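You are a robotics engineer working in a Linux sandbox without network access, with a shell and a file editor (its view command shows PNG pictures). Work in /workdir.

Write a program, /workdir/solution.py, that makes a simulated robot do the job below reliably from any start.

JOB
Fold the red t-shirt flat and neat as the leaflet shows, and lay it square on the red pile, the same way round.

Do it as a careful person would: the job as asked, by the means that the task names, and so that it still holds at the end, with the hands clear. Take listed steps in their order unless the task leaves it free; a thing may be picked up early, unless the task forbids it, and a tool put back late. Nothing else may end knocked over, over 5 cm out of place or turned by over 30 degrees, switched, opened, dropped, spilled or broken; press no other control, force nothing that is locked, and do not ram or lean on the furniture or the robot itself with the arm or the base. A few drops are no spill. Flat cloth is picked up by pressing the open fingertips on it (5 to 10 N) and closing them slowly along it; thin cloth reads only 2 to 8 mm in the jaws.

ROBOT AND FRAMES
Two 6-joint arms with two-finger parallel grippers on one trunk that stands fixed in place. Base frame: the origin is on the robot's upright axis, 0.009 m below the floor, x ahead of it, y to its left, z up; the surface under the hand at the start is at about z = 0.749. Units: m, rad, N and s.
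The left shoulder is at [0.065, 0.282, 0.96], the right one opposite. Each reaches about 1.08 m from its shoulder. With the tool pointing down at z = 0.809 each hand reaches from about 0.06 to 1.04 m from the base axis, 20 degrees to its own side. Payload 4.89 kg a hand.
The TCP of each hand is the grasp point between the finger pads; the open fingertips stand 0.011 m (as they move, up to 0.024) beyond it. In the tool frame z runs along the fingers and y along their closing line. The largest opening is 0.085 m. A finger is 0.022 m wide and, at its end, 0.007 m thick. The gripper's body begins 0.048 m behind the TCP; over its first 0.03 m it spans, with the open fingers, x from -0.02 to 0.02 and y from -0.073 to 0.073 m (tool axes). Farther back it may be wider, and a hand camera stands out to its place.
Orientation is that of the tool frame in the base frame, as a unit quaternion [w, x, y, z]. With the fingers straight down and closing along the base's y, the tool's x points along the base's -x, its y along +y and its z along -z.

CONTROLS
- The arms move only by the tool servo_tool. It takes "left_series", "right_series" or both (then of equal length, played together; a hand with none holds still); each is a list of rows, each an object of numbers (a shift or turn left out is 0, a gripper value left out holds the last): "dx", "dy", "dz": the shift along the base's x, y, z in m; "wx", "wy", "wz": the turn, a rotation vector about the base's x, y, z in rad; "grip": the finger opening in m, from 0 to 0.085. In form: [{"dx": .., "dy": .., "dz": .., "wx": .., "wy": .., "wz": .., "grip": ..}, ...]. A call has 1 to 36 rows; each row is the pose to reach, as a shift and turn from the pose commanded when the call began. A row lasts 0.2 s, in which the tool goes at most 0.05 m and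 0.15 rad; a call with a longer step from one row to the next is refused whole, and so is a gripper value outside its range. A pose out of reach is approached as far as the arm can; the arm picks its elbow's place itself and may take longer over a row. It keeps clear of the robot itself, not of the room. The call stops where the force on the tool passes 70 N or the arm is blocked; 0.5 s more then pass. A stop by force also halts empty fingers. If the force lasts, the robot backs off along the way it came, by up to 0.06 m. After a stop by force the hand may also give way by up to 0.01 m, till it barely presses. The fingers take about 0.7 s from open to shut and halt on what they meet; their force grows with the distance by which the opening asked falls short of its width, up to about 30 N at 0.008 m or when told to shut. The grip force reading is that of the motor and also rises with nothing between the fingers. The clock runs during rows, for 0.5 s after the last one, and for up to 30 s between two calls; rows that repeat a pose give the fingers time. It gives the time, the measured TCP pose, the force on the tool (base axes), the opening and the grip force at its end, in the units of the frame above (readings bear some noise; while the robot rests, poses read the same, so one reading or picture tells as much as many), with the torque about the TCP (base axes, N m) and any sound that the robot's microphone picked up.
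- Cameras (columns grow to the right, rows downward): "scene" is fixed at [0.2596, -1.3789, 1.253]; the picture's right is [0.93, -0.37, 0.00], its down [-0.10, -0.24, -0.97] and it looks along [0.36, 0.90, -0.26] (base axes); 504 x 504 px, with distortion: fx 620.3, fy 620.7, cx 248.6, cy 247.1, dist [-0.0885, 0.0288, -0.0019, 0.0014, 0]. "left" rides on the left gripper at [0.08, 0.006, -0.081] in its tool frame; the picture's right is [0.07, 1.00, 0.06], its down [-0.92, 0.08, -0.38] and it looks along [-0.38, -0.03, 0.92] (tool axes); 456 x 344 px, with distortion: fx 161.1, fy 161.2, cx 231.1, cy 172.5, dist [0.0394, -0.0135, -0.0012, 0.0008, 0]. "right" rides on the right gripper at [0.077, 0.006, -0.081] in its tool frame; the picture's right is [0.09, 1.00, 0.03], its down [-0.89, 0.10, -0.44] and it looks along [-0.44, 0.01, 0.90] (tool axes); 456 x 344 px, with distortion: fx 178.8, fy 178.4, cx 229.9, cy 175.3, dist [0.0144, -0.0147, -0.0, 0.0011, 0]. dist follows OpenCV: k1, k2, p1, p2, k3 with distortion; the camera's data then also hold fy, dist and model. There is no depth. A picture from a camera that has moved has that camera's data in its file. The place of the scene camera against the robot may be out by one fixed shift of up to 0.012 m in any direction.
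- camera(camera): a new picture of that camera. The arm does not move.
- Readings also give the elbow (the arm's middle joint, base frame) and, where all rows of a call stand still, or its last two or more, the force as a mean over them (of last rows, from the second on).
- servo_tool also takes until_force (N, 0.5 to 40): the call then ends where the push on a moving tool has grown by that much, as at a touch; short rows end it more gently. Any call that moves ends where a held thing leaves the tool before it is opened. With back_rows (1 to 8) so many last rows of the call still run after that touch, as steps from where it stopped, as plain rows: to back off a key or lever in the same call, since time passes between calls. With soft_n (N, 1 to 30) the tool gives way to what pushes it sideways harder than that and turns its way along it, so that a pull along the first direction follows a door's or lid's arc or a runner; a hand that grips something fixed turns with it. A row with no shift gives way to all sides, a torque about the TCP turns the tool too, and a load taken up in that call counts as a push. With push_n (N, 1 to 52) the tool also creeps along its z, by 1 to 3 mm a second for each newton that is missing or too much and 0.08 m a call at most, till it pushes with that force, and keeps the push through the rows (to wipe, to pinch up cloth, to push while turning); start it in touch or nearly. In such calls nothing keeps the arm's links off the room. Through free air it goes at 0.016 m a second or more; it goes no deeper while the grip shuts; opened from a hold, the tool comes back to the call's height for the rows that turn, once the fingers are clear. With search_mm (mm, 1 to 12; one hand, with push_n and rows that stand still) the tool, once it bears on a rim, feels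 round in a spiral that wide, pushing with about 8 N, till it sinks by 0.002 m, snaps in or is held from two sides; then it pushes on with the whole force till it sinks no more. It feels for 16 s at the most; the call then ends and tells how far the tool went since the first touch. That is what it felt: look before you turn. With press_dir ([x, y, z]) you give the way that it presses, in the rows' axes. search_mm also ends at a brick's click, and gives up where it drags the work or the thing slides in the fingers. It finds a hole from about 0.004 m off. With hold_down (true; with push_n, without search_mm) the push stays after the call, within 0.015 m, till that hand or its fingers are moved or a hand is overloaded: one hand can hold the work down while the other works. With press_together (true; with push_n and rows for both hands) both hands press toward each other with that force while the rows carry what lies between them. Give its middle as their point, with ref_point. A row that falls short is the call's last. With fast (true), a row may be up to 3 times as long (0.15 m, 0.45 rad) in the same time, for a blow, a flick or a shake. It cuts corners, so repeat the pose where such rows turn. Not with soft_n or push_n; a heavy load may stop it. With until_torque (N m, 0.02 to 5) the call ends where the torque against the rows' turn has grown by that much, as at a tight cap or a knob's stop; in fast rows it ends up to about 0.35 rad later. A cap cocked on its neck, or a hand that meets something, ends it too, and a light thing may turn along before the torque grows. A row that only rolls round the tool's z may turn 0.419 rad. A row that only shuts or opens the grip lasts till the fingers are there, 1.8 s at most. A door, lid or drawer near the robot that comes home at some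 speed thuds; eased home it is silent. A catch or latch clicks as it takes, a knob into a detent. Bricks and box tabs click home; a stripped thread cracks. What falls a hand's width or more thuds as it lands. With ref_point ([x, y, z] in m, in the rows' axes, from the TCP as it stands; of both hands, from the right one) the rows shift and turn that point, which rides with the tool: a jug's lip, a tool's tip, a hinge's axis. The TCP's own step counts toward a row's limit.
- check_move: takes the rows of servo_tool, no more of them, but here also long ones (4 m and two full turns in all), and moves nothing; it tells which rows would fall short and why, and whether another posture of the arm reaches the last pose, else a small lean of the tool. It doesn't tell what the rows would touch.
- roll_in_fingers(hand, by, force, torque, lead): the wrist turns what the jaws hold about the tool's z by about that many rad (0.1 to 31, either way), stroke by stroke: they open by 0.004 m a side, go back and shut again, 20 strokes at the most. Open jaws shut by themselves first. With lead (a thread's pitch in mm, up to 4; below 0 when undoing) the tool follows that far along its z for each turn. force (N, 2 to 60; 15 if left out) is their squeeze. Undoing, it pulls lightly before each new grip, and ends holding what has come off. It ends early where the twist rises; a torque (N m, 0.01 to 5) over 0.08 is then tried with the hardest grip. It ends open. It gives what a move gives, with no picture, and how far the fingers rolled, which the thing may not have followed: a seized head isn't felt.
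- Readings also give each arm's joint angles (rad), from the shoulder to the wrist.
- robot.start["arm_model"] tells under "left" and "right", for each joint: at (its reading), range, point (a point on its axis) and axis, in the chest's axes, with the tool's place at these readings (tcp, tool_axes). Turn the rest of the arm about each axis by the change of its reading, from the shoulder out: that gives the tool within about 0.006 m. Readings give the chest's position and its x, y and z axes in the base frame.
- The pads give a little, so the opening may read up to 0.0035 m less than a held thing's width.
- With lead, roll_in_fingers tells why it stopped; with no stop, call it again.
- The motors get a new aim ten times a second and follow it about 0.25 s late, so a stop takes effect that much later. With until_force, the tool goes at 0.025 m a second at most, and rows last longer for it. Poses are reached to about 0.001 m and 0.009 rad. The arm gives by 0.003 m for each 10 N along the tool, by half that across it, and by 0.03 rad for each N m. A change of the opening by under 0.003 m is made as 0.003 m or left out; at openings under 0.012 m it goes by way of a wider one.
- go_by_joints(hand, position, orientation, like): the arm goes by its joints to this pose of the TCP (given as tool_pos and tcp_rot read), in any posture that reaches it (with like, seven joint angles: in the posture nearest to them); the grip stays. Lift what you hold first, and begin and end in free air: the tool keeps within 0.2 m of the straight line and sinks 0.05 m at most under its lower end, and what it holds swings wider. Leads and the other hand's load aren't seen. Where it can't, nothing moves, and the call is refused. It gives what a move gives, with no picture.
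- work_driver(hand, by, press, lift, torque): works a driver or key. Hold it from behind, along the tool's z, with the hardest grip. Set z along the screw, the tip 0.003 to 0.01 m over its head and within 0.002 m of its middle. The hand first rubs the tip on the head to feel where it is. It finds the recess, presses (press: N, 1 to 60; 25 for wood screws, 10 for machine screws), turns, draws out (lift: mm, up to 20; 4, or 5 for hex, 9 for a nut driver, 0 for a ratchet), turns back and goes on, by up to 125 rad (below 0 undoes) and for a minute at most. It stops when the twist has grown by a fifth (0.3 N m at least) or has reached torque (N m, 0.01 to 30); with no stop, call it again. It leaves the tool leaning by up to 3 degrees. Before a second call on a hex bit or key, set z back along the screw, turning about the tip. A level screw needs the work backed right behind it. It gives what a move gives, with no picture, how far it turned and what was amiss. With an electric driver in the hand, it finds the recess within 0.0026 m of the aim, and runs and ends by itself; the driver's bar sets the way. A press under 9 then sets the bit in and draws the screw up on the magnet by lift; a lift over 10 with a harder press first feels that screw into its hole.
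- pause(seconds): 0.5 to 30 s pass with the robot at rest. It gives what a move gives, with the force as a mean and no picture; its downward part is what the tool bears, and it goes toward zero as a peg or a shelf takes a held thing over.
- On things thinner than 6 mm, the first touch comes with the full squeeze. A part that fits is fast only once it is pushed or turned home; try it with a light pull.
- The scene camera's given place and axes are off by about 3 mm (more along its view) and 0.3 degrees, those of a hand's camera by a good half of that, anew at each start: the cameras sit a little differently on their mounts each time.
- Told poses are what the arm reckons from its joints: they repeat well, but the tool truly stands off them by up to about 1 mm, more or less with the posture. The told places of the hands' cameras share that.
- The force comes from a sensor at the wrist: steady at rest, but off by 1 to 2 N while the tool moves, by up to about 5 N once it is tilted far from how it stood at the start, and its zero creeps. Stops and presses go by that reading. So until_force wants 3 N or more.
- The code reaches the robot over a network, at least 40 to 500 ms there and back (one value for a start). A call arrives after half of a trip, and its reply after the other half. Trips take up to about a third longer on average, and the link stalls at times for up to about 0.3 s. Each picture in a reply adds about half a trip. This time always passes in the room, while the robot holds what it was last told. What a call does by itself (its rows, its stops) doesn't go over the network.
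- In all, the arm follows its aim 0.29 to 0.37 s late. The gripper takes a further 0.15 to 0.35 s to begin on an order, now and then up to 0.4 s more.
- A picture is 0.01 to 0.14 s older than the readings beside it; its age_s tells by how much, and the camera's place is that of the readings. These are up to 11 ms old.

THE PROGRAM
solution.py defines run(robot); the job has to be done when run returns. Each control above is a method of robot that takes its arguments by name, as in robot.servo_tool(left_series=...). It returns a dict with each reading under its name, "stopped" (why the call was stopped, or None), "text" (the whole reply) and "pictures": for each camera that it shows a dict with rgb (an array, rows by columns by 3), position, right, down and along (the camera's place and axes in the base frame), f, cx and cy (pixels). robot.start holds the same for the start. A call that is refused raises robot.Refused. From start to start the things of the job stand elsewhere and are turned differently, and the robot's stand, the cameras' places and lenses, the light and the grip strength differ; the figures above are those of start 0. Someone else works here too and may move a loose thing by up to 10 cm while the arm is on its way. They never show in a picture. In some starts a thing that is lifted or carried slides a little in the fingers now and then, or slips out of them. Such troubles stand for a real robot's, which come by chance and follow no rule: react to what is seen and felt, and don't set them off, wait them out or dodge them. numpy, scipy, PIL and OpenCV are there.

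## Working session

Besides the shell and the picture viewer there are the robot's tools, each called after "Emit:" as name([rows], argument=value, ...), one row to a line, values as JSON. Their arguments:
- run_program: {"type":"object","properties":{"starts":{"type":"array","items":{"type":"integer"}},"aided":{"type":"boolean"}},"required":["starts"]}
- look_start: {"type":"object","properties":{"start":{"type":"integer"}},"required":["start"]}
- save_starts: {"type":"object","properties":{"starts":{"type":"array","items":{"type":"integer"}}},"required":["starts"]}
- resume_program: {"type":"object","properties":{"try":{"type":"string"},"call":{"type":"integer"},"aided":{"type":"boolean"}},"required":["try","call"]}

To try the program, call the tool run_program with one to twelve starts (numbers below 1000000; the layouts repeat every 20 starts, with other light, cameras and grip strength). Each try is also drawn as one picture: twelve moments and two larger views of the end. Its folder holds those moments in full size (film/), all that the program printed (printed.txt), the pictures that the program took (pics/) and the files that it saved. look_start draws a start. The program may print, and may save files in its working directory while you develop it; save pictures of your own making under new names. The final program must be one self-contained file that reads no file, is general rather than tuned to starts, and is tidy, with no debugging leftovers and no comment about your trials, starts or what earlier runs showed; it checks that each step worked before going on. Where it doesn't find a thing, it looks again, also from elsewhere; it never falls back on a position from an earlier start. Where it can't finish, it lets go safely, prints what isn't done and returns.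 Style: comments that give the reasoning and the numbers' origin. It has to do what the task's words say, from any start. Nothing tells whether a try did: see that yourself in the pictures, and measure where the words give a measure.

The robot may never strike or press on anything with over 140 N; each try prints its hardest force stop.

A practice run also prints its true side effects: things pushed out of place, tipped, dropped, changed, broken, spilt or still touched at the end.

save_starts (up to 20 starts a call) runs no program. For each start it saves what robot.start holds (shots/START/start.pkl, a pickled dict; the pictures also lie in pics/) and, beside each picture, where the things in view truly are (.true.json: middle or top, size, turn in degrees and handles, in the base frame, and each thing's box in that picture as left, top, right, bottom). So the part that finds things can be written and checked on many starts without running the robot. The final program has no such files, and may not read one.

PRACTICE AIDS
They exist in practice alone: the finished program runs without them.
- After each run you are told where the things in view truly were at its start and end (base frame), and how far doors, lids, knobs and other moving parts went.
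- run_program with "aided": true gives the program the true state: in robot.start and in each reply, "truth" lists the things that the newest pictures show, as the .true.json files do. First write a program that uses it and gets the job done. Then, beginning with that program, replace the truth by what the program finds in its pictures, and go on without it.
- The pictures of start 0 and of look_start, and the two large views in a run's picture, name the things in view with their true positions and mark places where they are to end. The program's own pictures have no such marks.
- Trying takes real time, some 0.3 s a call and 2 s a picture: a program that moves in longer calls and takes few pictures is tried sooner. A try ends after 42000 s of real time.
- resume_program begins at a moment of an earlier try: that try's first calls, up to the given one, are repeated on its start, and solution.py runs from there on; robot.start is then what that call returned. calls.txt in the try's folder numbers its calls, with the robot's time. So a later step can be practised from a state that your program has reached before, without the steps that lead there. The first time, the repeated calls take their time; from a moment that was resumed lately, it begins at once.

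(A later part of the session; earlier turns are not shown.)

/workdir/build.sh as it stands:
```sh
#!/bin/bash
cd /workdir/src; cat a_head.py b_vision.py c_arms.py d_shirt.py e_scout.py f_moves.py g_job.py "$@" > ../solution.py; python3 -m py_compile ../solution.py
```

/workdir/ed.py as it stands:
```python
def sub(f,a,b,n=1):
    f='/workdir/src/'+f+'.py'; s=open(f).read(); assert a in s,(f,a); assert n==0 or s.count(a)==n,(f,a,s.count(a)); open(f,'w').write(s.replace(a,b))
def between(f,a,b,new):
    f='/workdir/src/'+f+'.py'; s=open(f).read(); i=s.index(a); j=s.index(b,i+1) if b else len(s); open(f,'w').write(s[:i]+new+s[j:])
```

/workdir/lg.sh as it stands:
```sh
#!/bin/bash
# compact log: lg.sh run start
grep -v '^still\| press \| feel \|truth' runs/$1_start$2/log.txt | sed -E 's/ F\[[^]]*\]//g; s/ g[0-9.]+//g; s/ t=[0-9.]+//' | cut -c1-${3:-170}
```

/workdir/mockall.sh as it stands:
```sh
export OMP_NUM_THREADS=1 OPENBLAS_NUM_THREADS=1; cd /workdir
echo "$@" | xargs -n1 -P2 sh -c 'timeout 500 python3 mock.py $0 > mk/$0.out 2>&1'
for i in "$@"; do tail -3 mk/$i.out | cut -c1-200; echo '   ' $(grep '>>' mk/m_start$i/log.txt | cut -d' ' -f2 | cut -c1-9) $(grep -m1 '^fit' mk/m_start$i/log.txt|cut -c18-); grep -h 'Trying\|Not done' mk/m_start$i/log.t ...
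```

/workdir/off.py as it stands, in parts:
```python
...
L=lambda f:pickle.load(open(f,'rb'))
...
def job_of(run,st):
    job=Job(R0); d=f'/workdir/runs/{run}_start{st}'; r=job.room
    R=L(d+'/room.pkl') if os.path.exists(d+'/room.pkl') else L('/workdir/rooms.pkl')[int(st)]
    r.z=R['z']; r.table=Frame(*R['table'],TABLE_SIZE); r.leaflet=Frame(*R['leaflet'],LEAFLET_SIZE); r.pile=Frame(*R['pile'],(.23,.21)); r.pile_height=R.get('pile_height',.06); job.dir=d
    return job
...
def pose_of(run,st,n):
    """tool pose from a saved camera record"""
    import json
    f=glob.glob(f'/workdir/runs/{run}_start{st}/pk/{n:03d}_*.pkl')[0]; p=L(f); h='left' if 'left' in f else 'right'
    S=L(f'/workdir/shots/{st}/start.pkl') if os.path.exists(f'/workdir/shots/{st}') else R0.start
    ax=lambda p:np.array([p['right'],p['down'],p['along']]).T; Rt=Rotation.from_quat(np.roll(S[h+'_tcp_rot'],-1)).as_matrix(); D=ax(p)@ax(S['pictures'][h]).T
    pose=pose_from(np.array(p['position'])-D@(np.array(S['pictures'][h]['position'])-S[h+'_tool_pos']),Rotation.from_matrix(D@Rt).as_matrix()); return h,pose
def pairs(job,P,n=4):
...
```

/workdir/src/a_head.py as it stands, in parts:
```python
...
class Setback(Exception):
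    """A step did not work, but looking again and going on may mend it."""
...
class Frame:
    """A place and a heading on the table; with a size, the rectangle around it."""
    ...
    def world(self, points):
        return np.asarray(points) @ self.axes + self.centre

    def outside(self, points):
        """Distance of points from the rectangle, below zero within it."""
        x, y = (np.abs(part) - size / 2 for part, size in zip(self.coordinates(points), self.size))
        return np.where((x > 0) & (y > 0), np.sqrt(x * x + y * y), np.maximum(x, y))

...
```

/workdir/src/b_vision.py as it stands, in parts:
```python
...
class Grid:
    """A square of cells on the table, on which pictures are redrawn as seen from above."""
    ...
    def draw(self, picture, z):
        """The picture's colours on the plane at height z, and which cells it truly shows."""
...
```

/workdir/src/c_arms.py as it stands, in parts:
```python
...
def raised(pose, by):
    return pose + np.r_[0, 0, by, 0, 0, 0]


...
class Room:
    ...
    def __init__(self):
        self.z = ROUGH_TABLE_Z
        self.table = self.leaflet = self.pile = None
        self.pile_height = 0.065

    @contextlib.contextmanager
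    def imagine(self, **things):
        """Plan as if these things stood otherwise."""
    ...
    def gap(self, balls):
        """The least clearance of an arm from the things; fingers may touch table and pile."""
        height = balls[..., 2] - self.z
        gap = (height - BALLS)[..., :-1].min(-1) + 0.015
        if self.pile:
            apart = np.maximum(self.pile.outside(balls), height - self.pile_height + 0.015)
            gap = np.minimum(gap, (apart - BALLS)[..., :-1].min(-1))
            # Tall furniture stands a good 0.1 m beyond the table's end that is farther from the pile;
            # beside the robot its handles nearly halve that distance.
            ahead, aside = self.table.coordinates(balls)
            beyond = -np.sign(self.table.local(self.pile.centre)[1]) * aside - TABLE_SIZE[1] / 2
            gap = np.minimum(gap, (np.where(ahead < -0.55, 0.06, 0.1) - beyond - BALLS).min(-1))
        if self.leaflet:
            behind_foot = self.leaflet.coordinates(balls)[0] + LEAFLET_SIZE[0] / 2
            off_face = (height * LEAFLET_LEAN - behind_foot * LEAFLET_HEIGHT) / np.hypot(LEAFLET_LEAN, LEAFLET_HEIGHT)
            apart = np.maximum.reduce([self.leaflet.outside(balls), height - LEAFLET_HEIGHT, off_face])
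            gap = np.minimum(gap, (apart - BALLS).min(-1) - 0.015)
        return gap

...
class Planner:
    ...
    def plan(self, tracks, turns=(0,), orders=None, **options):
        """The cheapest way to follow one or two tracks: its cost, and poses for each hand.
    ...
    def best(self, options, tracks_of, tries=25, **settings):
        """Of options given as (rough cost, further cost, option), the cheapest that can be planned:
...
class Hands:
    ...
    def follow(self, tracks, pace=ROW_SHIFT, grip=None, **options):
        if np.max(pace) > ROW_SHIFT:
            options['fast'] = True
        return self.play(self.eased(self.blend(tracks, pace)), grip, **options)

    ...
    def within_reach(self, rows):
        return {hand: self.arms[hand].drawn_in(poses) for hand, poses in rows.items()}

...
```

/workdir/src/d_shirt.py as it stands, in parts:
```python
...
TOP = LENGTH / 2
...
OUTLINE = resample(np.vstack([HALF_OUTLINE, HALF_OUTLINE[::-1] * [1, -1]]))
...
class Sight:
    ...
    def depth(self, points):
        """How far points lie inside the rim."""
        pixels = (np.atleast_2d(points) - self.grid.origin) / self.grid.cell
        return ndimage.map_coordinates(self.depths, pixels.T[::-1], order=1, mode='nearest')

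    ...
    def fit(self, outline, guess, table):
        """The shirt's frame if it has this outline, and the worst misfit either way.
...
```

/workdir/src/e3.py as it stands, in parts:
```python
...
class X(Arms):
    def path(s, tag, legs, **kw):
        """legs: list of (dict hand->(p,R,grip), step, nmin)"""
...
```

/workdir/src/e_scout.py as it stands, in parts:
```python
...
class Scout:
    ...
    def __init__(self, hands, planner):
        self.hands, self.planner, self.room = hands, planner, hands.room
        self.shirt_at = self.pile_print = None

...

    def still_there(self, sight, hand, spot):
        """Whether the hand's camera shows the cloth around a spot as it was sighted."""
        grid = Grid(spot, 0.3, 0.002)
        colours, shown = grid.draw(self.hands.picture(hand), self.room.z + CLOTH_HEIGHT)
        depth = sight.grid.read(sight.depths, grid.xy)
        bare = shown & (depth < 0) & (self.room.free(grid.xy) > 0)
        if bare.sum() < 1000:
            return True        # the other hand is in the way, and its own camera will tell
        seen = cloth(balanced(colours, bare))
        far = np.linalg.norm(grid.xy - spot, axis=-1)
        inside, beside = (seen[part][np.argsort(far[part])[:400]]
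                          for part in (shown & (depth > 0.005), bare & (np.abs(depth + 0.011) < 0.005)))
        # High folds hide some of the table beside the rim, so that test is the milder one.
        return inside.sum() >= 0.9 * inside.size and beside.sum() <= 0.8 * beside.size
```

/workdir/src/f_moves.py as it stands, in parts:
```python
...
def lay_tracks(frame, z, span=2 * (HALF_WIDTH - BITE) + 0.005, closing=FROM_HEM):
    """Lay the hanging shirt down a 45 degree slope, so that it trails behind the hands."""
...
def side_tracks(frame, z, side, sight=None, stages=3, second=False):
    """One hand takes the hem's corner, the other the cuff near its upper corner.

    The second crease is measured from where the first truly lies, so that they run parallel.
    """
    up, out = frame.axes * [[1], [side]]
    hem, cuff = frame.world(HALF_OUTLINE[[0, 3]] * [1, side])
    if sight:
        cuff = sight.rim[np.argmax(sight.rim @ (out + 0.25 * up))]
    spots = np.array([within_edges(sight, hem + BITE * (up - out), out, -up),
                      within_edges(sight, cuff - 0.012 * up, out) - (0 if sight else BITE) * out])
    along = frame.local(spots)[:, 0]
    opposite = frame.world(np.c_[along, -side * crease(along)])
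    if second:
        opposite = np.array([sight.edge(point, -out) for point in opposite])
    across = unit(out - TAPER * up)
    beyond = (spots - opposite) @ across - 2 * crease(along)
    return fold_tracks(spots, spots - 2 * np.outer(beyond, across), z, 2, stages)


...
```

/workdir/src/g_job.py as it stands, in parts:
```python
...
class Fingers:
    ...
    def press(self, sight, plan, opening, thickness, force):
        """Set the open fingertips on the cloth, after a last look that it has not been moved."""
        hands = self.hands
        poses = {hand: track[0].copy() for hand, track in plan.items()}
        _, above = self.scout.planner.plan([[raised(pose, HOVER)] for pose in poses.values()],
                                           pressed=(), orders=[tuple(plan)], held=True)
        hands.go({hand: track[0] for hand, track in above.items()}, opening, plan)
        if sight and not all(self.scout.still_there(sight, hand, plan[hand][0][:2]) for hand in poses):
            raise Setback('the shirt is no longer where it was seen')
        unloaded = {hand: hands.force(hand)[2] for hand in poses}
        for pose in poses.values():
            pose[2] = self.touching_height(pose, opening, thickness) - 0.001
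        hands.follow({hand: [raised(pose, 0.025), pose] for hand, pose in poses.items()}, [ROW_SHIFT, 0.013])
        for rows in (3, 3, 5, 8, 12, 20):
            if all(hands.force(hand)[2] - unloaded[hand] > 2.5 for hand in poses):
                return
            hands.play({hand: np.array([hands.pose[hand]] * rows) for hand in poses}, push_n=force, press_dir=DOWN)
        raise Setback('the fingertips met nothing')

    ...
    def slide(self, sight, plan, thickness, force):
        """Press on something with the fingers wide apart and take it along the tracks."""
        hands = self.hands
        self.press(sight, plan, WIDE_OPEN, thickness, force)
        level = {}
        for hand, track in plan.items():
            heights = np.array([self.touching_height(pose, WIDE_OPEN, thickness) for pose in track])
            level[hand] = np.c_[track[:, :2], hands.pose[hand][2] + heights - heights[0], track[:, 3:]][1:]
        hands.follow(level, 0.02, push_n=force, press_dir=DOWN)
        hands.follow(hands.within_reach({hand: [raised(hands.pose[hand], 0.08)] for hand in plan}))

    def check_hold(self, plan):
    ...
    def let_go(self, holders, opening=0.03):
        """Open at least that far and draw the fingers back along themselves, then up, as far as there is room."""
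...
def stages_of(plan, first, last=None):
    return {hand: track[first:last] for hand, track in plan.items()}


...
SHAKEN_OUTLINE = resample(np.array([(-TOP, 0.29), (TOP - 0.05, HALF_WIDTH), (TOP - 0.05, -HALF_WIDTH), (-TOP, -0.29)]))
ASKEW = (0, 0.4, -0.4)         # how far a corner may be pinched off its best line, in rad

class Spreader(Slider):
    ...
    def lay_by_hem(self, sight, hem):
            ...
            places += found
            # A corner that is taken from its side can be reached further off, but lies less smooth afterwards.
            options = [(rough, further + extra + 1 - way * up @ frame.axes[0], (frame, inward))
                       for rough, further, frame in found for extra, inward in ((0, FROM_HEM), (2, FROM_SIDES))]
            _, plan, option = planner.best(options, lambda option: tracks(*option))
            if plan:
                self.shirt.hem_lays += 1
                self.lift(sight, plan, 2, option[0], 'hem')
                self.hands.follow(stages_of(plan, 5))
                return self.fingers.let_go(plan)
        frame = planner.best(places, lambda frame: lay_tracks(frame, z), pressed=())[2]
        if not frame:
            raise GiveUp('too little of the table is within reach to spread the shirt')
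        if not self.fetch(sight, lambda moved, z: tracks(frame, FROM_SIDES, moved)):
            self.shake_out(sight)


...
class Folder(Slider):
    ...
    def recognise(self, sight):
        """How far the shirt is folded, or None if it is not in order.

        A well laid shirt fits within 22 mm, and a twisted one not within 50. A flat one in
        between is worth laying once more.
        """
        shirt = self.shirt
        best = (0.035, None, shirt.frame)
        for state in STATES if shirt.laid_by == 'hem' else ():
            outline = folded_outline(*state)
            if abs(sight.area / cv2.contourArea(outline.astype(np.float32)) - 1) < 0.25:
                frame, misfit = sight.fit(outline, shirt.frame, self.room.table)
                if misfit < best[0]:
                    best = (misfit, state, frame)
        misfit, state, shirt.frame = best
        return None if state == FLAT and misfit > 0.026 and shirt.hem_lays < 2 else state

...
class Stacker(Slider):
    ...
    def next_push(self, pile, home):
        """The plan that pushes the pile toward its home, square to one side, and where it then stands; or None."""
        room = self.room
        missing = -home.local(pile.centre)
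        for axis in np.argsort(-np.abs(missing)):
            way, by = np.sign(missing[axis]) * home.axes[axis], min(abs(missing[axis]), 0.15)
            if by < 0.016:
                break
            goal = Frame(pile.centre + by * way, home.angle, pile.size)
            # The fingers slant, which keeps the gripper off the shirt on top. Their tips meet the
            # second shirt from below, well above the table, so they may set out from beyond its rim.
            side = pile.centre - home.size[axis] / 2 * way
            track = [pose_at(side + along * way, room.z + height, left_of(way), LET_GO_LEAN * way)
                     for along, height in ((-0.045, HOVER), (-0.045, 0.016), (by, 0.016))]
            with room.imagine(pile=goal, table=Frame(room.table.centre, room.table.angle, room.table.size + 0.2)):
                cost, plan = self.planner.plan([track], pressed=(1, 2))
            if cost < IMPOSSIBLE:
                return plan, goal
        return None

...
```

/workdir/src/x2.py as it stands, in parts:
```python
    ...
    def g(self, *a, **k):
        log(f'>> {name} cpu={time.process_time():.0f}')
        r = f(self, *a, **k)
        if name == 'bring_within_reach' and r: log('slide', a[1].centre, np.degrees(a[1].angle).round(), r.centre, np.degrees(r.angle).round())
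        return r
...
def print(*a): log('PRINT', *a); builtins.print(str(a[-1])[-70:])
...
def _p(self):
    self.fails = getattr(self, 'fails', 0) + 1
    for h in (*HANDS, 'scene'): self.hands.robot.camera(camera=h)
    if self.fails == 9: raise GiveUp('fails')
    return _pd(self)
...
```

View /workdir/v/a.png

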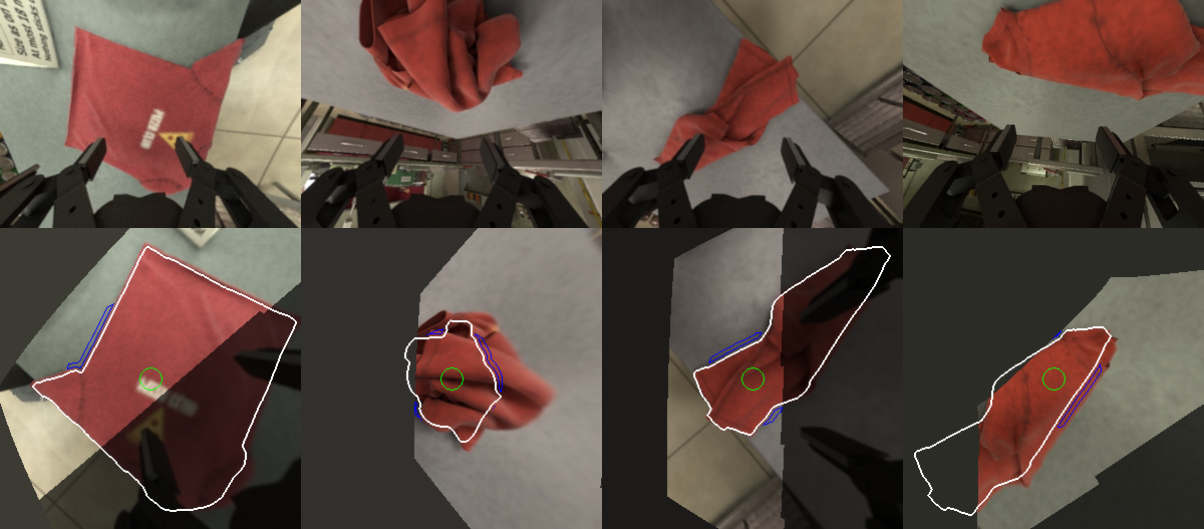

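```bash
cd /workdir && for s in 415 207 227; do echo == $s; grep -v '^still\| press \| feel ' runs/040_start$s/log.txt | sed -E 's/ F\[[^]]*\]//g; s/ g[0-9.]+//g; s/ t=[0-9.]+//' | awk '/>> put_on_pile/{p=1} p{print} /take_off_pile|lies folded/{if(p&&!q){q=1}} q{n++; if(n>7)exit}' | cut -c1-230; done
```

```text
== 415
>> put_on_pile cpu=58
pile 239 [ 0.507 -0.229] -67.4 [0.244 0.226] 0.0585 [([0.518, -0.221, 0.8], -71.0), ([0.497, -0.248, 0.779], -65.0), ([0.507, -0.249, 0.759], -67.0)]
toe 4.2 [[8, 23, 23, 23, 23, 23, 19, 7, 15, 23, 15], [16, 23, 3, 0, 5, 11, 11, 11, 11, 23, 23]]
#246 [4989 +3.1] pinch l:[0.74 0.17 0.779] w0.0072 r:[0.828 0.04 0.78] w0.0067 
#247 [5035 +3.0] put_on_pile l:[0.873 0.264 1.066] w0.0064 r:[0.945 0.123 1.06] w0.0064 
#248 [5188 +7.9] put_on_pile l:[0.395 -0.164 0.848] w0.0064 r:[0.546 -0.106 0.848] w0.0055 
#249 [5228 +3.3] let_go l:[0.376 -0.15 0.966] w0.0304 r:[0.556 -0.087 0.967] w0.0304 
#251   truth [[0.657, -0.275, 0.802], [0.497, -0.358, 0.806], [0.458, -0.294, 0.823], [0.519, -0.285, 0.817]] [0.539, -0.344, 0.813] 0.846 0.29
PRINT On the pile: the print is 33 mm off, the cloth juts out by 25 mm.
>> take_off_pile cpu=60
#261 [5394 +4.7] pinch r:[0.507 -0.23 0.843] w0.0072 
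#262 [5443 +2.9] take_off_pile r:[0.507 -0.229 1.153] w0.0067 
>> trail cpu=61
#264 [5563 +4.9] trail r:[1.011 -0.042 0.789] w0.0064 
#265 [5610 +3.6] let_go r:[0.985 -0.048 0.901] w0.0304 
#267   truth [[0.761, 0.061, 0.75], [0.725, 0.043, 0.755], [0.945, -0.049, 0.756], [0.983, -0.085, 0.775]] [0.961, -0.134, 0.75] 0.811 0.25
sight 271 [0.907 0.006] 0.0398
== 207
>> put_on_pile cpu=66
pile 181 [ 0.586 -0.492] -31.6 [0.244 0.269] 0.0588 [([0.602, -0.467, 0.801], -39.0), ([0.583, -0.526, 0.78], -23.0), ([0.592, -0.522, 0.759], -26.0)]
>> bring_within_reach cpu=78
#188 [4085 +5.6] slide r:[0.771 -0.143 0.769] w0.0863 
#189 [4116 +1.2] slide r:[0.77 -0.144 0.847] w0.0851 
slide [ 0.761 -0.1  ] 48.0 [ 0.892 -0.118] 192.0
#191   truth [[0.665, -0.129, 0.767], [0.667, -0.175, 0.761], [0.844, -0.201, 0.776], [0.726, -0.151, 0.756]] [0.67, -0.166, 0.751] 0.794 0.26
sight 195 [ 0.773 -0.141] 0.0429
fit [0.236 0.207] 0.025 [ 0.901 -0.132] 185.2
>> put_on_pile cpu=124
pile 197 [ 0.586 -0.493] -32.0 [0.244 0.268] 0.0588 [([0.602, -0.467, 0.801], -39.0), ([0.583, -0.526, 0.78], -23.0), ([0.592, -0.522, 0.759], -26.0)]
#201 [4170 +2.0] slide r:[0.547 -0.394 0.816] w0.0855 
#202 [4174 +1.2] slide r:[0.545 -0.392 0.892] w0.0851 
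pile 204 [ 0.545 -0.393] -31.8 [0.243 0.268] 0.0588 [([0.562, -0.368, 0.801], -39.0), ([0.543, -0.427, 0.78], -23.0), ([0.552, -0.423, 0.759], -26.0)]
toe 4.3 [[0, 15, 15, 15, 15, 15, 15, 15, 15, 17, 2], [31, 39, 39, 39, 39, 39, 32, 30, 36, 39, 39]]
#210 [4378 +2.8] pinch l:[0.851 -0.05 0.782] w0.003 r:[0.869 -0.189 0.782] w0.0061 
PRINT Trying again: a hand has missed some layers of the crease
#211   truth [[0.666, -0.129, 0.766], [0.671, -0.177, 0.762], [0.841, -0.201, 0.762], [0.727, -0.152, 0.756]] [0.672, -0.165, 0.751] 0.787 0.24
#212   truth [[0.665, -0.129, 0.766], [0.671, -0.177, 0.762], [0.841, -0.201, 0.762], [0.726, -0.152, 0.756]] [0.672, -0.165, 0.751] 0.787 0.24
>> put_down cpu=138
#214 [4465 +4.3] let_go l:[0.851 -0.026 0.896] w0.03 r:[0.872 -0.189 0.901] w0.03 
#216   truth [[0.658, -0.129, 0.766], [0.663, -0.176, 0.762], [0.835, -0.203, 0.77], [0.719, -0.152, 0.756]] [0.664, -0.165, 0.751] 0.787 0.26
sight 220 [ 0.767 -0.141] 0.0432
fit [0.236 0.207] 0.022 [ 0.89  -0.117] 189.6
>> put_on_pile cpu=139
pile 222 [ 0.545 -0.393] -31.6 [0.243 0.269] 0.0588 [([0.562, -0.368, 0.801], -39.0), ([0.543, -0.427, 0.78], -23.0), ([0.552, -0.423, 0.759], -26.0)]
toe 3.6 [[0, 15, 15, 15, 15, 15, 15, 15, 15, 17, 2], [24, 39, 39, 39, 39, 39, 33, 31, 36, 39, 39]]
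#228 [4599 +2.8] pinch l:[0.843 -0.056 0.782] w0.0042 r:[0.864 -0.188 0.781] w0.0065 
PRINT Trying again: a hand has missed some layers of the crease
#229   truth [[0.657, -0.137, 0.766], [0.665, -0.184, 0.762], [0.836, -0.204, 0.764], [0.719, -0.157, 0.756]] [0.664, -0.172, 0.751] 0.787 0.24
>> put_down cpu=141
#232 [4661 +4.0] let_go l:[0.844 -0.038 0.899] w0.03 r:[0.868 -0.187 0.901] w0.0304 
#234   truth [[0.642, -0.141, 0.767], [0.652, -0.188, 0.762], [0.827, -0.204, 0.77], [0.706, -0.16, 0.756]] [0.651, -0.176, 0.751] 0.787 0.26
sight 238 [ 0.752 -0.147] 0.0432
fit [0.236 0.207] 0.021 [ 0.874 -0.122] 190.9
>> put_on_pile cpu=142
pile 240 [ 0.546 -0.395] -33.7 [0.244 0.267] 0.0588 [([0.562, -0.368, 0.801], -39.0), ([0.543, -0.427, 0.78], -23.0), ([0.552, -0.423, 0.759], -26.0)]
toe 2.7 [[0, 15, 15, 15, 15, 15, 15, 15, 15, 16, 1], [16, 31, 31, 31, 31, 31, 38, 32, 31, 31, 31]]
#246 [4762 +2.8] pinch l:[0.823 -0.06 0.782] w0.0068 r:[0.852 -0.189 0.78] w0.0068 
#247 [4808 +2.5] put_on_pile l:[0.659 -0.087 1.065] w0.0061 r:[0.692 -0.226 1.068] w0.0068 
#248 [4902 +6.0] put_on_pile l:[0.506 -0.279 0.85] w0.0053 r:[0.436 -0.398 0.853] w0.0068 
#249 [4951 +3.3] let_go l:[0.507 -0.252 0.964] w0.03 r:[0.437 -0.4 0.978] w0.0296 
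#251   truth [[0.655, -0.428, 0.813], [0.59, -0.478, 0.814], [0.45, -0.419, 0.812], [0.598, -0.445, 0.833]] [0.644, -0.468, 0.803] 0.85 0.27
PRINT On the pile: the print is 40 mm off, the cloth juts out by 32 mm.
>> take_off_pile cpu=144
#260 [5085 +3.9] pinch r:[0.547 -0.395 0.841] w0.0068 
#261 [5127 +2.5] take_off_pile r:[0.545 -0.395 1.154] w0.0068 
>> trail cpu=145
#263 [5241 +4.4] trail r:[0.943 0.06 0.785] w0.0068 
#264 [5265 +2.6] let_go r:[0.918 0.052 0.9] w0.0296 
#266   truth [[0.927, -0.207, 0.751], [0.776, -0.23, 0.757], [1.012, -0.148, 0.759], [1.006, 0.04, 0.8]] [1.052, 0.008, 0.778] 0.806 0.31
sight 270 [ 0.922 -0.076] 0.0481
== 227
>> put_on_pile cpu=59
pile 196 [ 0.585 -0.432] -24.0 [0.225 0.209] 0.0599 []
>> bring_within_reach cpu=60
toe 15.2 [[47, 57, 62, 79, 66, 55, 55, 55, 55, 63, 57], [-8, -17, -29, -33, -8, 9, 28, 31, 26, 23, 23]]
#202 [4770 +2.7] pinch l:[0.853 -0.042 0.775] w0.0065 r:[0.741 0.064 0.773] w0.0073 
#203 [4809 +2.3] put_on_pile l:[0.946 0.089 1.059] w0.0059 r:[0.834 0.182 1.045] w0.0065 
#204 [4918 +8.0] put_on_pile l:[0.612 -0.357 0.927] w0.0051 r:[0.548 -0.513 0.92] w0.0059 
#205 [4949 +1.7] put_on_pile l:[0.527 -0.32 0.846] w0.0057 r:[0.463 -0.476 0.836] w0.0065 
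#206 [4982 +2.7] let_go l:[0.521 -0.299 0.964] w0.0297 r:[0.443 -0.509 0.94] w0.0305 
#208   truth [[0.709, -0.442, 0.81], [0.65, -0.509, 0.824], [0.579, -0.482, 0.814], [0.611, -0.446, 0.825]] [0.679, -0.488, 0.807] 0.851 0.24
PRINT On the pile: the print is 25 mm off, the cloth juts out by 4 mm.
PRINT The shirt lies folded on the pile.
```

```bash
cd /workdir && for s in 415 207; do echo == $s; ./lg.sh 040 $s 150 | grep -v "^fit\|let_go" | awk '/>> put_on_pile/{exit} {print}' ; done; grep -h "^pile" runs/034_*/log.txt runs/040_*/log.txt | awk '{print $0}' | cut -c1-170 | grep -v "\[\]" | awk 'length>100' | python3 -c "
import sys,re,ast
for l in sys.stdin:
    t=ast.literal_eval(l[l.index('[(['):]) if l.strip().endswith(']') else None
    if t and len(t)==3:
        d=[round(((t[0][0][0]-x[0][0])**2+(t[0][0][1]-x[0][1])**2)**.5,3) for x in t[1:]]
        if max(d)>.018: print(l[:60],d)
"
```

```text
== 415
pile 18 [ 0.503 -0.241] -65.6 [0.229 0.209] 0.0585 [([0.505, -0.241, 0.8], -66.0), ([0.498, -0.248, 0.779], -65.0), ([0.507, -0.249, 0.759], -67.0)]
sight 24 [0.926 0.013] 0.0288
>> shake_out cpu=10
#30 [294 +3.3] pinch l:[0.933 0.113 0.776] w0.0035 r:[0.879 -0.055 0.78] w0.0035 
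#31 [419 +3.7] lift l:[0.636 0.432 1.288] w0.0035 r:[0.406 0.198 1.288] w0.0035 
#32 [498 +3.7] shake_out l:[0.676 0.47 1.291] w0.0035 r:[0.368 0.161 1.291] w0.0035 row 14 (right hand): the force on the tool changed by as much as
#33 [608 +5.1] shake_out l:[1.023 0.092 0.784] w0.0035 r:[0.742 -0.205 0.788] w0.0035 
sight 40 [ 0.842 -0.042] 0.0656
>> lay_by_hem cpu=13
#46 [869 +3.1] pinch l:[0.752 0.035 0.774] w0.0032 r:[0.722 -0.21 0.775] w0.0032 
#47 [1006 +4.1] lift l:[0.816 -0.257 1.275] w0.0029 r:[0.543 -0.194 1.29] w0.0032 
#48 [1149 +4.7] lay_by_hem l:[0.972 0.24 0.786] w0.0029 r:[0.686 0.304 0.788] w0.0032 
sight 55 [0.813 0.093] 0.0745
>> shake_out cpu=17
>> fetch cpu=17
>> bring_within_reach cpu=17
#63 [1608 +2.0] slide l:[0.912 0.066 0.764] w0.0853 r:[0.74 0.061 0.766] w0.0856 
#64 [1655 +1.5] slide l:[0.911 0.065 0.841] w0.0853 r:[0.74 0.06 0.844] w0.0853 
slide [0. 0.] 0.0 [0.017 0.142] -12.0
sight 70 [0.827 0.076] 0.0716
>> shake_out cpu=20
>> fetch cpu=20
>> bring_within_reach cpu=20
#79 [1983 +2.3] slide l:[0.966 0.039 0.766] w0.0853 r:[0.83 -0.055 0.764] w0.0853 
#80 [2015 +1.5] slide l:[0.966 0.038 0.842] w0.0853 r:[0.83 -0.056 0.841] w0.0853 
slide [0. 0.] 0.0 [0.031 0.139] -12.0
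sight 86 [0.838 0.05 ] 0.0763
>> shake_out cpu=23
>> fetch cpu=23
>> bring_within_reach cpu=23
#93 [2223 +3.2] slide l:[0.916 0.072 0.764] w0.0856 r:[0.81 -0.048 0.763] w0.0853 
#94 [2267 +1.5] slide l:[0.916 0.073 0.841] w0.0853 r:[0.81 -0.049 0.84] w0.0853 
slide [0. 0.] 0.0 [ 0.327 -0.627] 48.0
sight 100 [0.852 0.03 ] 0.081
>> shake_out cpu=26
>> fetch cpu=26
>> bring_within_reach cpu=26
#108 [2586 +3.8] slide l:[0.771 0.106 0.762] w0.0856 r:[0.784 -0.061 0.763] w0.0853 
#109 [2625 +1.5] slide l:[0.771 0.107 0.84] w0.0853 r:[0.784 -0.061 0.84] w0.0853 
slide [0. 0.] 0.0 [0.536 0.823] -72.0
sight 115 [0.828 0.026] 0.0829
>> shake_out cpu=30
#122 [2856 +2.8] pinch l:[0.787 0.26 0.774] w0.0032 r:[0.752 -0.138 0.774] w0.0029 
#123 [2966 +3.5] lift l:[0.652 0.448 1.29] w0.0032 r:[0.391 0.183 1.29] w0.0029 
#124 [3075 +4.7] shake_out l:[0.709 0.503 1.292] w0.0032 r:[0.334 0.127 1.292] w0.0029 row 19 (left hand): the force on the tool changed by as much as
#125 [3212 +5.4] shake_out l:[1.053 0.127 0.78] w0.0032 r:[0.71 -0.236 0.788] w0.0029 
sight 132 [0.796 0.039] 0.119
>> lay_by_hem cpu=34
#138 [3395 +3.0] pinch l:[0.803 0.244 0.774] w0.0032 r:[0.591 0.049 0.774] w0.0023 
#139 [3447 +3.7] lift l:[0.69 -0.223 1.284] w0.0032 r:[0.437 -0.082 1.288] w0.0023 
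#140 [3507 +5.0] lay_by_hem l:[0.965 0.224 0.786] w0.0032 r:[0.704 0.358 0.785] w0.0023 
sight 147 [0.751 0.086] 0.1423
>> fold_side cpu=37
#153 [3635 +3.1] pinch l:[0.961 0.206 0.776] w0.0032 r:[0.822 -0.111 0.776] w0.0035 
#154 [3675 +3.4] fold l:[0.865 0.272 0.783] w0.0032 r:[0.662 -0.021 0.784] w0.0035 
sight 161 [0.714 0.108] 0.1023
>> fold_side cpu=38
>> bring_within_reach cpu=38
#169 [3949 +2.7] slide l:[0.944 0.124 0.762] w0.0864 r:[0.822 -0.08 0.762] w0.0861 
#170 [3975 +1.5] slide l:[0.944 0.123 0.839] w0.0853 r:[0.822 -0.081 0.839] w0.0853 row 2 (left hand): the held thing left the tool; the commanded p
PRINT Trying again: stopped in row 2 (left hand): the held thing left the tool; the commanded pose is now the measured one
>> put_down cpu=42
sight 180 [0.816 0.058] 0.1323
>> fold_side cpu=43
#186 [4124 +3.0] pinch l:[0.834 0.291 0.774] w0.0032 r:[0.596 0.052 0.774] w0.0029 
#187 [4221 +3.7] fold l:[0.916 0.229 0.786] w0.0032 r:[0.818 -0.087 0.787] w0.0029 
sight 194 [0.852 0.038] 0.09
>> fold_hem cpu=45
>> bring_within_reach cpu=45
#201 [4469 +4.7] slide l:[0.89 0.008 0.764] w0.0853 r:[0.654 0.103 0.764] w0.0853 
#202 [4492 +1.7] slide l:[0.889 0.007 0.841] w0.0853 r:[0.654 0.104 0.842] w0.0853 
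slide [0.85  0.036] 240.0 [0.801 0.03 ] 139.0
sight 208 [0.803 0.031] 0.0891
>> fold_hem cpu=51
>> bring_within_reach cpu=51
#216 [4669 +4.3] slide l:[0.85 0.151 0.764] w0.0853 r:[0.63 0.05 0.763] w0.0861 
#217 [4682 +1.5] slide l:[0.85 0.151 0.842] w0.0853 r:[0.629 0.05 0.84] w0.0853 
slide [0.802 0.032] 142.0 [0.755 0.086] 34.0
sight 223 [0.754 0.084] 0.0896
>> fold_hem cpu=57
#229 [4759 +3.3] pinch l:[0.541 0.008 0.776] w0.0032 r:[0.616 -0.093 0.783] w0.002 
#230 [4826 +5.3] fold l:[0.908 0.275 0.799] w0.0032 r:[0.962 0.152 0.792] w0.0012 
sight 237 [0.854 0.156] 0.045
== 207
pile 18 [ 0.594 -0.5  ] -24.0 [0.227 0.21 ] 0.0588 [([0.594, -0.5, 0.801], -23.0), ([0.597, -0.505, 0.78], -22.0), ([0.606, -0.501, 0.759], -25.0)]
sight 24 [ 0.92  -0.133] 0.0285
>> shake_out cpu=9
#31 [329 +3.0] pinch l:[0.934 -0.037 0.778] w0.0046 r:[0.936 -0.225 0.781] w0.0072 
#32 [454 +3.6] lift l:[0.528 -0.047 1.289] w0.0046 r:[0.559 -0.368 1.29] w0.0019 
#33 [484 +1.4] shake_out l:[0.527 -0.043 1.289] w0.0046 r:[0.558 -0.37 1.291] w0.0019 row 4 (left hand): the force on the tool changed by as much as w
PRINT Trying again: the arms cannot reach for the next step
>> put_down cpu=13
>> trail cpu=13
#39 [710 +4.4] trail l:[0.943 0.12 0.788] w0.0046 
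sight 46 [ 0.789 -0.076] 0.0697
>> shake_out cpu=15
#52 [952 +2.8] pinch l:[0.941 0.102 0.777] w0.0046 r:[0.634 -0.203 0.775] w0.0034 
#53 [1081 +3.1] lift l:[0.527 -0.004 1.289] w0.0046 r:[0.564 -0.411 1.291] w0.0034 
#54 [1181 +2.6] shake_out l:[0.524 0.032 1.292] w0.0046 r:[0.568 -0.447 1.293] w0.0034 row 10 (left hand): the force on the tool changed by as much as
#55 [1373 +4.8] shake_out l:[1.028 0.074 0.782] w0.0046 r:[1.073 -0.386 0.785] w0.0034 
sight 62 [ 0.926 -0.135] 0.1306
>> lay_by_hem cpu=20
#68 [1633 +2.7] pinch l:[0.766 0.016 0.775] w0.003 r:[0.762 -0.27 0.774] w0.0027 
#69 [1759 +3.9] lift l:[0.547 0.159 1.29] w0.003 r:[0.357 -0.07 1.29] w0.0027 
#70 [1901 +4.9] lay_by_hem l:[0.932 -0.165 0.782] w0.0027 r:[0.762 -0.405 0.788] w0.0027 
sight 77 [ 0.732 -0.178] 0.129
>> lay_by_hem cpu=28
>> fetch cpu=37
>> bring_within_reach cpu=37
#84 [2140 +1.6] slide l:[0.686 0.006 0.762] w0.0851 r:[0.567 -0.153 0.762] w0.0851 
#85 [2164 +1.2] slide l:[0.685 0.007 0.84] w0.0851 r:[0.566 -0.154 0.84] w0.0851 
slide [0. 0.] 0.0 [-0.038  0.019] 0.0
sight 91 [ 0.714 -0.178] 0.1109
>> lay_by_hem cpu=44
#97 [2320 +2.8] pinch l:[0.903 -0.16 0.776] w0.003 r:[0.718 -0.379 0.782] w0.0 
PRINT Trying again: a hand has no cloth in it
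>> put_down cpu=49
sight 107 [ 0.71  -0.177] 0.1082
>> shake_out cpu=50
>> fetch cpu=50
>> bring_within_reach cpu=50
#114 [2551 +2.3] slide l:[0.81 -0.114 0.763] w0.0855 r:[0.814 -0.317 0.762] w0.0855 
#115 [2579 +1.2] slide l:[0.811 -0.115 0.84] w0.0851 r:[0.814 -0.318 0.839] w0.0851 
slide [0. 0.] 0.0 [0.33  0.347] -36.0
sight 121 [ 0.788 -0.156] 0.1464
>> fold_side cpu=55
#127 [2769 +2.8] pinch l:[0.594 -0.113 0.775] w0.0034 r:[0.683 -0.376 0.775] w0.003 
#128 [2895 +2.8] fold l:[0.746 -0.072 0.787] w0.003 r:[0.8 -0.346 0.785] w0.003 
pile 137 [ 0.585 -0.492] -31.4 [0.244 0.269] 0.0588 [([0.602, -0.467, 0.801], -39.0), ([0.583, -0.526, 0.78], -23.0), ([0.592, -0.521, 0.759], -26.0)]
sight 137 [ 0.812 -0.137] 0.1192
>> fold_side cpu=57
#143 [3110 +2.7] pinch l:[0.902 0.061 0.777] w0.0042 r:[0.955 -0.304 0.776] w0.003 
#144 [3205 +3.2] fold l:[0.71 0.007 0.784] w0.0042 r:[0.871 -0.331 0.784] w0.003 
sight 151 [ 0.772 -0.147] 0.0813
>> fold_hem cpu=59
>> bring_within_reach cpu=59
#158 [3440 +3.1] slide l:[0.847 -0.014 0.767] w0.0851 r:[0.684 -0.189 0.764] w0.0855 
#159 [3457 +1.4] slide l:[0.847 -0.015 0.844] w0.0851 r:[0.683 -0.19 0.842] w0.0851 
slide [ 0.764 -0.134] 107.0 [ 0.769 -0.099] 47.0
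sight 165 [ 0.764 -0.105] 0.0836
>> fold_hem cpu=65
#171 [3542 +2.7] pinch l:[0.576 -0.218 0.777] w0.0034 r:[0.673 -0.307 0.776] w0.0027 
#172 [3619 +4.8] fold l:[0.854 0.116 0.797] w0.003 r:[0.935 0.023 0.799] w0.0027 
sight 179 [ 0.84 -0.01] 0.0422
pile 137 [ 0.585 -0.492] -31.4 [0.244 0.269] 0.0588 [([0.602 [0.062, 0.055]
pile 181 [ 0.586 -0.492] -31.6 [0.244 0.269] 0.0588 [([0.602 [0.062, 0.056]
pile 197 [ 0.586 -0.493] -32.0 [0.244 0.268] 0.0588 [([0.602 [0.062, 0.056]
pile 204 [ 0.545 -0.393] -31.8 [0.243 0.268] 0.0588 [([0.562 [0.062, 0.056]
pile 222 [ 0.545 -0.393] -31.6 [0.243 0.269] 0.0588 [([0.562 [0.062, 0.056]
pile 240 [ 0.546 -0.395] -33.7 [0.244 0.267] 0.0588 [([0.562 [0.062, 0.056]
pile 292 [ 0.546 -0.393] -31.1 [0.245 0.269] 0.0588 [([0.561 [0.062, 0.056]
pile 297 [ 0.613 -0.44 ] -34.4 [0.24  0.268] 0.0588 [([0.632 [0.061, 0.051]
pile 239 [ 0.507 -0.229] -67.4 [0.244 0.226] 0.0585 [([0.518 [0.034, 0.03]
```

```bash
cd /workdir && cat > t12.py <<'EOF'
from off import *
rows=[]
for st in (207,415):
    job=job_of('040',st); r=job.room; ims=[]
    for f in sorted(glob.glob(job.dir+'/pk/*.pkl')):
        n=int(os.path.basename(f)[:3])
        if n>240 or st==207 and n>140: break
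        p=L(f); g=Grid(r.pile.centre,.2,.0025); c,sh=g.draw(p,r.z+.058)
        if sh[r.pile.outside(g.xy)<0].mean()>.8 and np.linalg.norm(np.array(p['position'][:2])-r.pile.centre)<.38:
            im=c.clip(0,255).astype('u1'); im[np.abs(r.pile.outside(g.xy))<.0015]=(0,255,0); cv2.putText(im,f'{st}/{n}',(2,12),0,.45,(255,255,0)); ims.append(im)
    ims=ims[-24:]; ims+=[0*ims[0]]*(24-len(ims)); rows+=[np.hstack(ims[:12]),np.hstack(ims[12:])]
cv2.imwrite('v/a.png',np.vstack(rows)[...,::-1])
EOF
python3 t12.py
```

```text
(no output)
```

View /workdir/v/a.png

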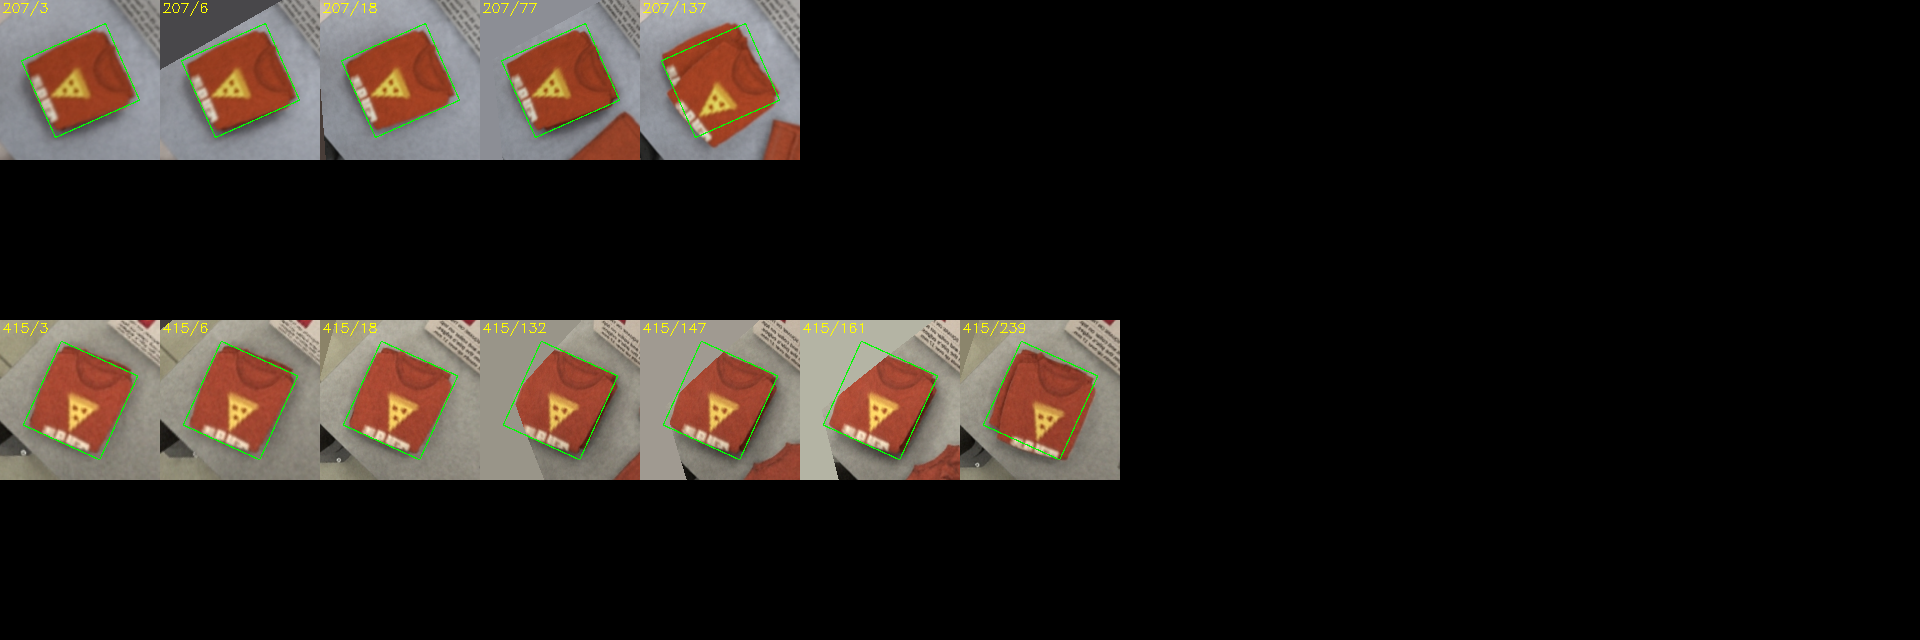

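```bash
cd /workdir && cat > e.py <<'EOF'
from ed import *
sub('c_arms','''        self.pile_height = 0.065

''','''        self.pile_height = 0.065
        self.berth = 0.018         # beside the pile: its shirts lie that far askew, and shift at a touch

''')
sub('c_arms','''        """The least clearance of an arm from the things; fingers may touch table and pile."""''','''        """The least clearance of an arm from the things; fingers may come down on table and pile."""''')
sub('c_arms','''            apart = np.maximum(self.pile.outside(balls), height - self.pile_height + 0.015)
''','''            off_pile = self.pile.outside(balls)
            berth = self.berth * (off_pile[..., -1:] > 0)
            apart = np.maximum(off_pile, height - self.pile_height + 0.015 - berth) - berth
''')
sub('g_job','''            with room.imagine(pile=goal, table=Frame(room.table.centre, room.table.angle, room.table.size + 0.2)):''','''            wider = Frame(room.table.centre, room.table.angle, room.table.size + 0.2)
            with room.imagine(pile=goal, berth=0, table=wider):''')
sub('g_job','''        hands.follow(hands.within_reach({hand: [raised(hands.pose[hand], 0.08)] for hand in plan}))
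''','')
sub('g_job','''        if sight and not all(self.scout.still_there(sight, hand, plan[hand][0][:2]) for hand in poses):
            raise Setback('the shirt is no longer where it was seen')
''','''        if sight:
            self.scout.check_unmoved(sight, poses)
''')
sub('e_scout','self.shirt_at = self.pile_print = None','self.shirt_at = self.pile_print = self.doubted = None')
sub('e_scout','''    def still_there(self, sight, hand, spot):''','''    def check_unmoved(self, sight, poses):
        """A last look by hands that hover over these poses. High folds or the print can mislead so
        close a view, so it is left out when a new sighting has just proved it wrong."""
        if self.doubted and np.abs(sight.depth(self.doubted.rim)).mean() < 0.002:
            return
        if not all(self.still_there(sight, hand, pose[:2]) for hand, pose in poses.items()):
            self.doubted = sight
            raise Setback('the shirt is no longer where it was seen')

    def still_there(self, sight, hand, spot):''')
sub('g_job','''        frame = planner.best(places, lambda frame: lay_tracks(frame, z), pressed=())[2]
''','''        # A shirt that happens to lie flat and face down can be folded where it is.
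        frame, misfit = sight.fit(OUTLINE, Frame(lying.world((TOP, 0)), lying.angle), self.room.table)
        if way > 0 and misfit < WELL_LAID:
            self.shirt.frame, self.shirt.laid_by = frame, 'hem'
            return
        frame = planner.best(places, lambda frame: lay_tracks(frame, z), pressed=())[2]
''')
sub('g_job','''                self.hands.follow(stages_of(plan, 5))
                return self.fingers.let_go(plan)''','''                self.hands.follow(stages_of(plan, 5))
                self.fingers.let_go(plan)
                return''')
sub('g_job','misfit > 0.026 and','misfit > WELL_LAID and')
sub('g_job','''ASKEW = (0, 0.4, -0.4) ''','''WELL_LAID = 0.026              # a smooth shirt's outline fits within 22 mm
ASKEW = (0, 0.4, -0.4) ''')
sub('g_job','''        A well laid shirt fits within 22 mm, and a twisted one not within 50. A flat one in
        between is worth laying once more.''','''        A twisted shirt does not fit within 50 mm. A flat one that is neither twisted nor well
        laid is worth laying once more.''')
sub('x2',"if self.fails == 9","if self.fails == 14")
EOF
python3 e.py; ./build.sh dev.py x2.py; time ./mockall.sh 39 19 207 415 7 0 2>&1 | cut -c1-220
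```

```text
  !! arms 7 -0.018 pinch lift shake_out
room 39 sim 271 awake 106 cpu 112 on pile [-0.121 -0.103] [0.125 0.102]
    shake_out lay_by_he fold_side fold_side fold_hem put_on_pi push_home push_home push_home 0.006 [ 0.635 -0.092] 189.1
room 19 sim 387 awake 170 cpu 65 on pile [-0.119 -0.102] [0.126 0.103]
    shake_out fetch bring_wit shake_out lay_by_he fold_side fold_side bring_wit fold_side fold_hem bring_wit fold_hem put_on_pi bring_wit push_home push_home push_home 0.007 [0.856 0.016] 174.5
room 207 sim 367 awake 149 cpu 77 on pile [-0.121 -0.102] [0.125 0.102]
    shake_out lay_by_he fold_side fold_side bring_wit fold_side fold_hem put_on_pi bring_wit put_on_pi push_home push_home push_home 0.007 [ 0.837 -0.204] 230.4
room 415 sim 292 awake 128 cpu 23 on pile [-0.12  -0.103] [0.125 0.101]
    shake_out fetch bring_wit shake_out lay_by_he fold_side fold_side fold_hem bring_wit fold_hem put_on_pi 0.005 [0.749 0.046] 119.2
room 7 sim 334 awake 125 cpu 72 on pile [-0.12  -0.103] [0.126 0.102]
    shake_out lay_by_he fold_side fold_side fold_hem bring_wit fold_hem put_on_pi bring_wit put_on_pi push_home push_home 0.006 [ 0.75 -0.269] 245.4
room 0 sim 285 awake 113 cpu 82 on pile [-0.12  -0.101] [0.126 0.103]
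    shake_out lay_by_he fold_side fold_side fold_hem put_on_pi push_home push_home push_home push_home 0.007 [0.689 0.036] 72.0
real	3m44.752s
user	6m59.083s
sys	0m5.883s
```

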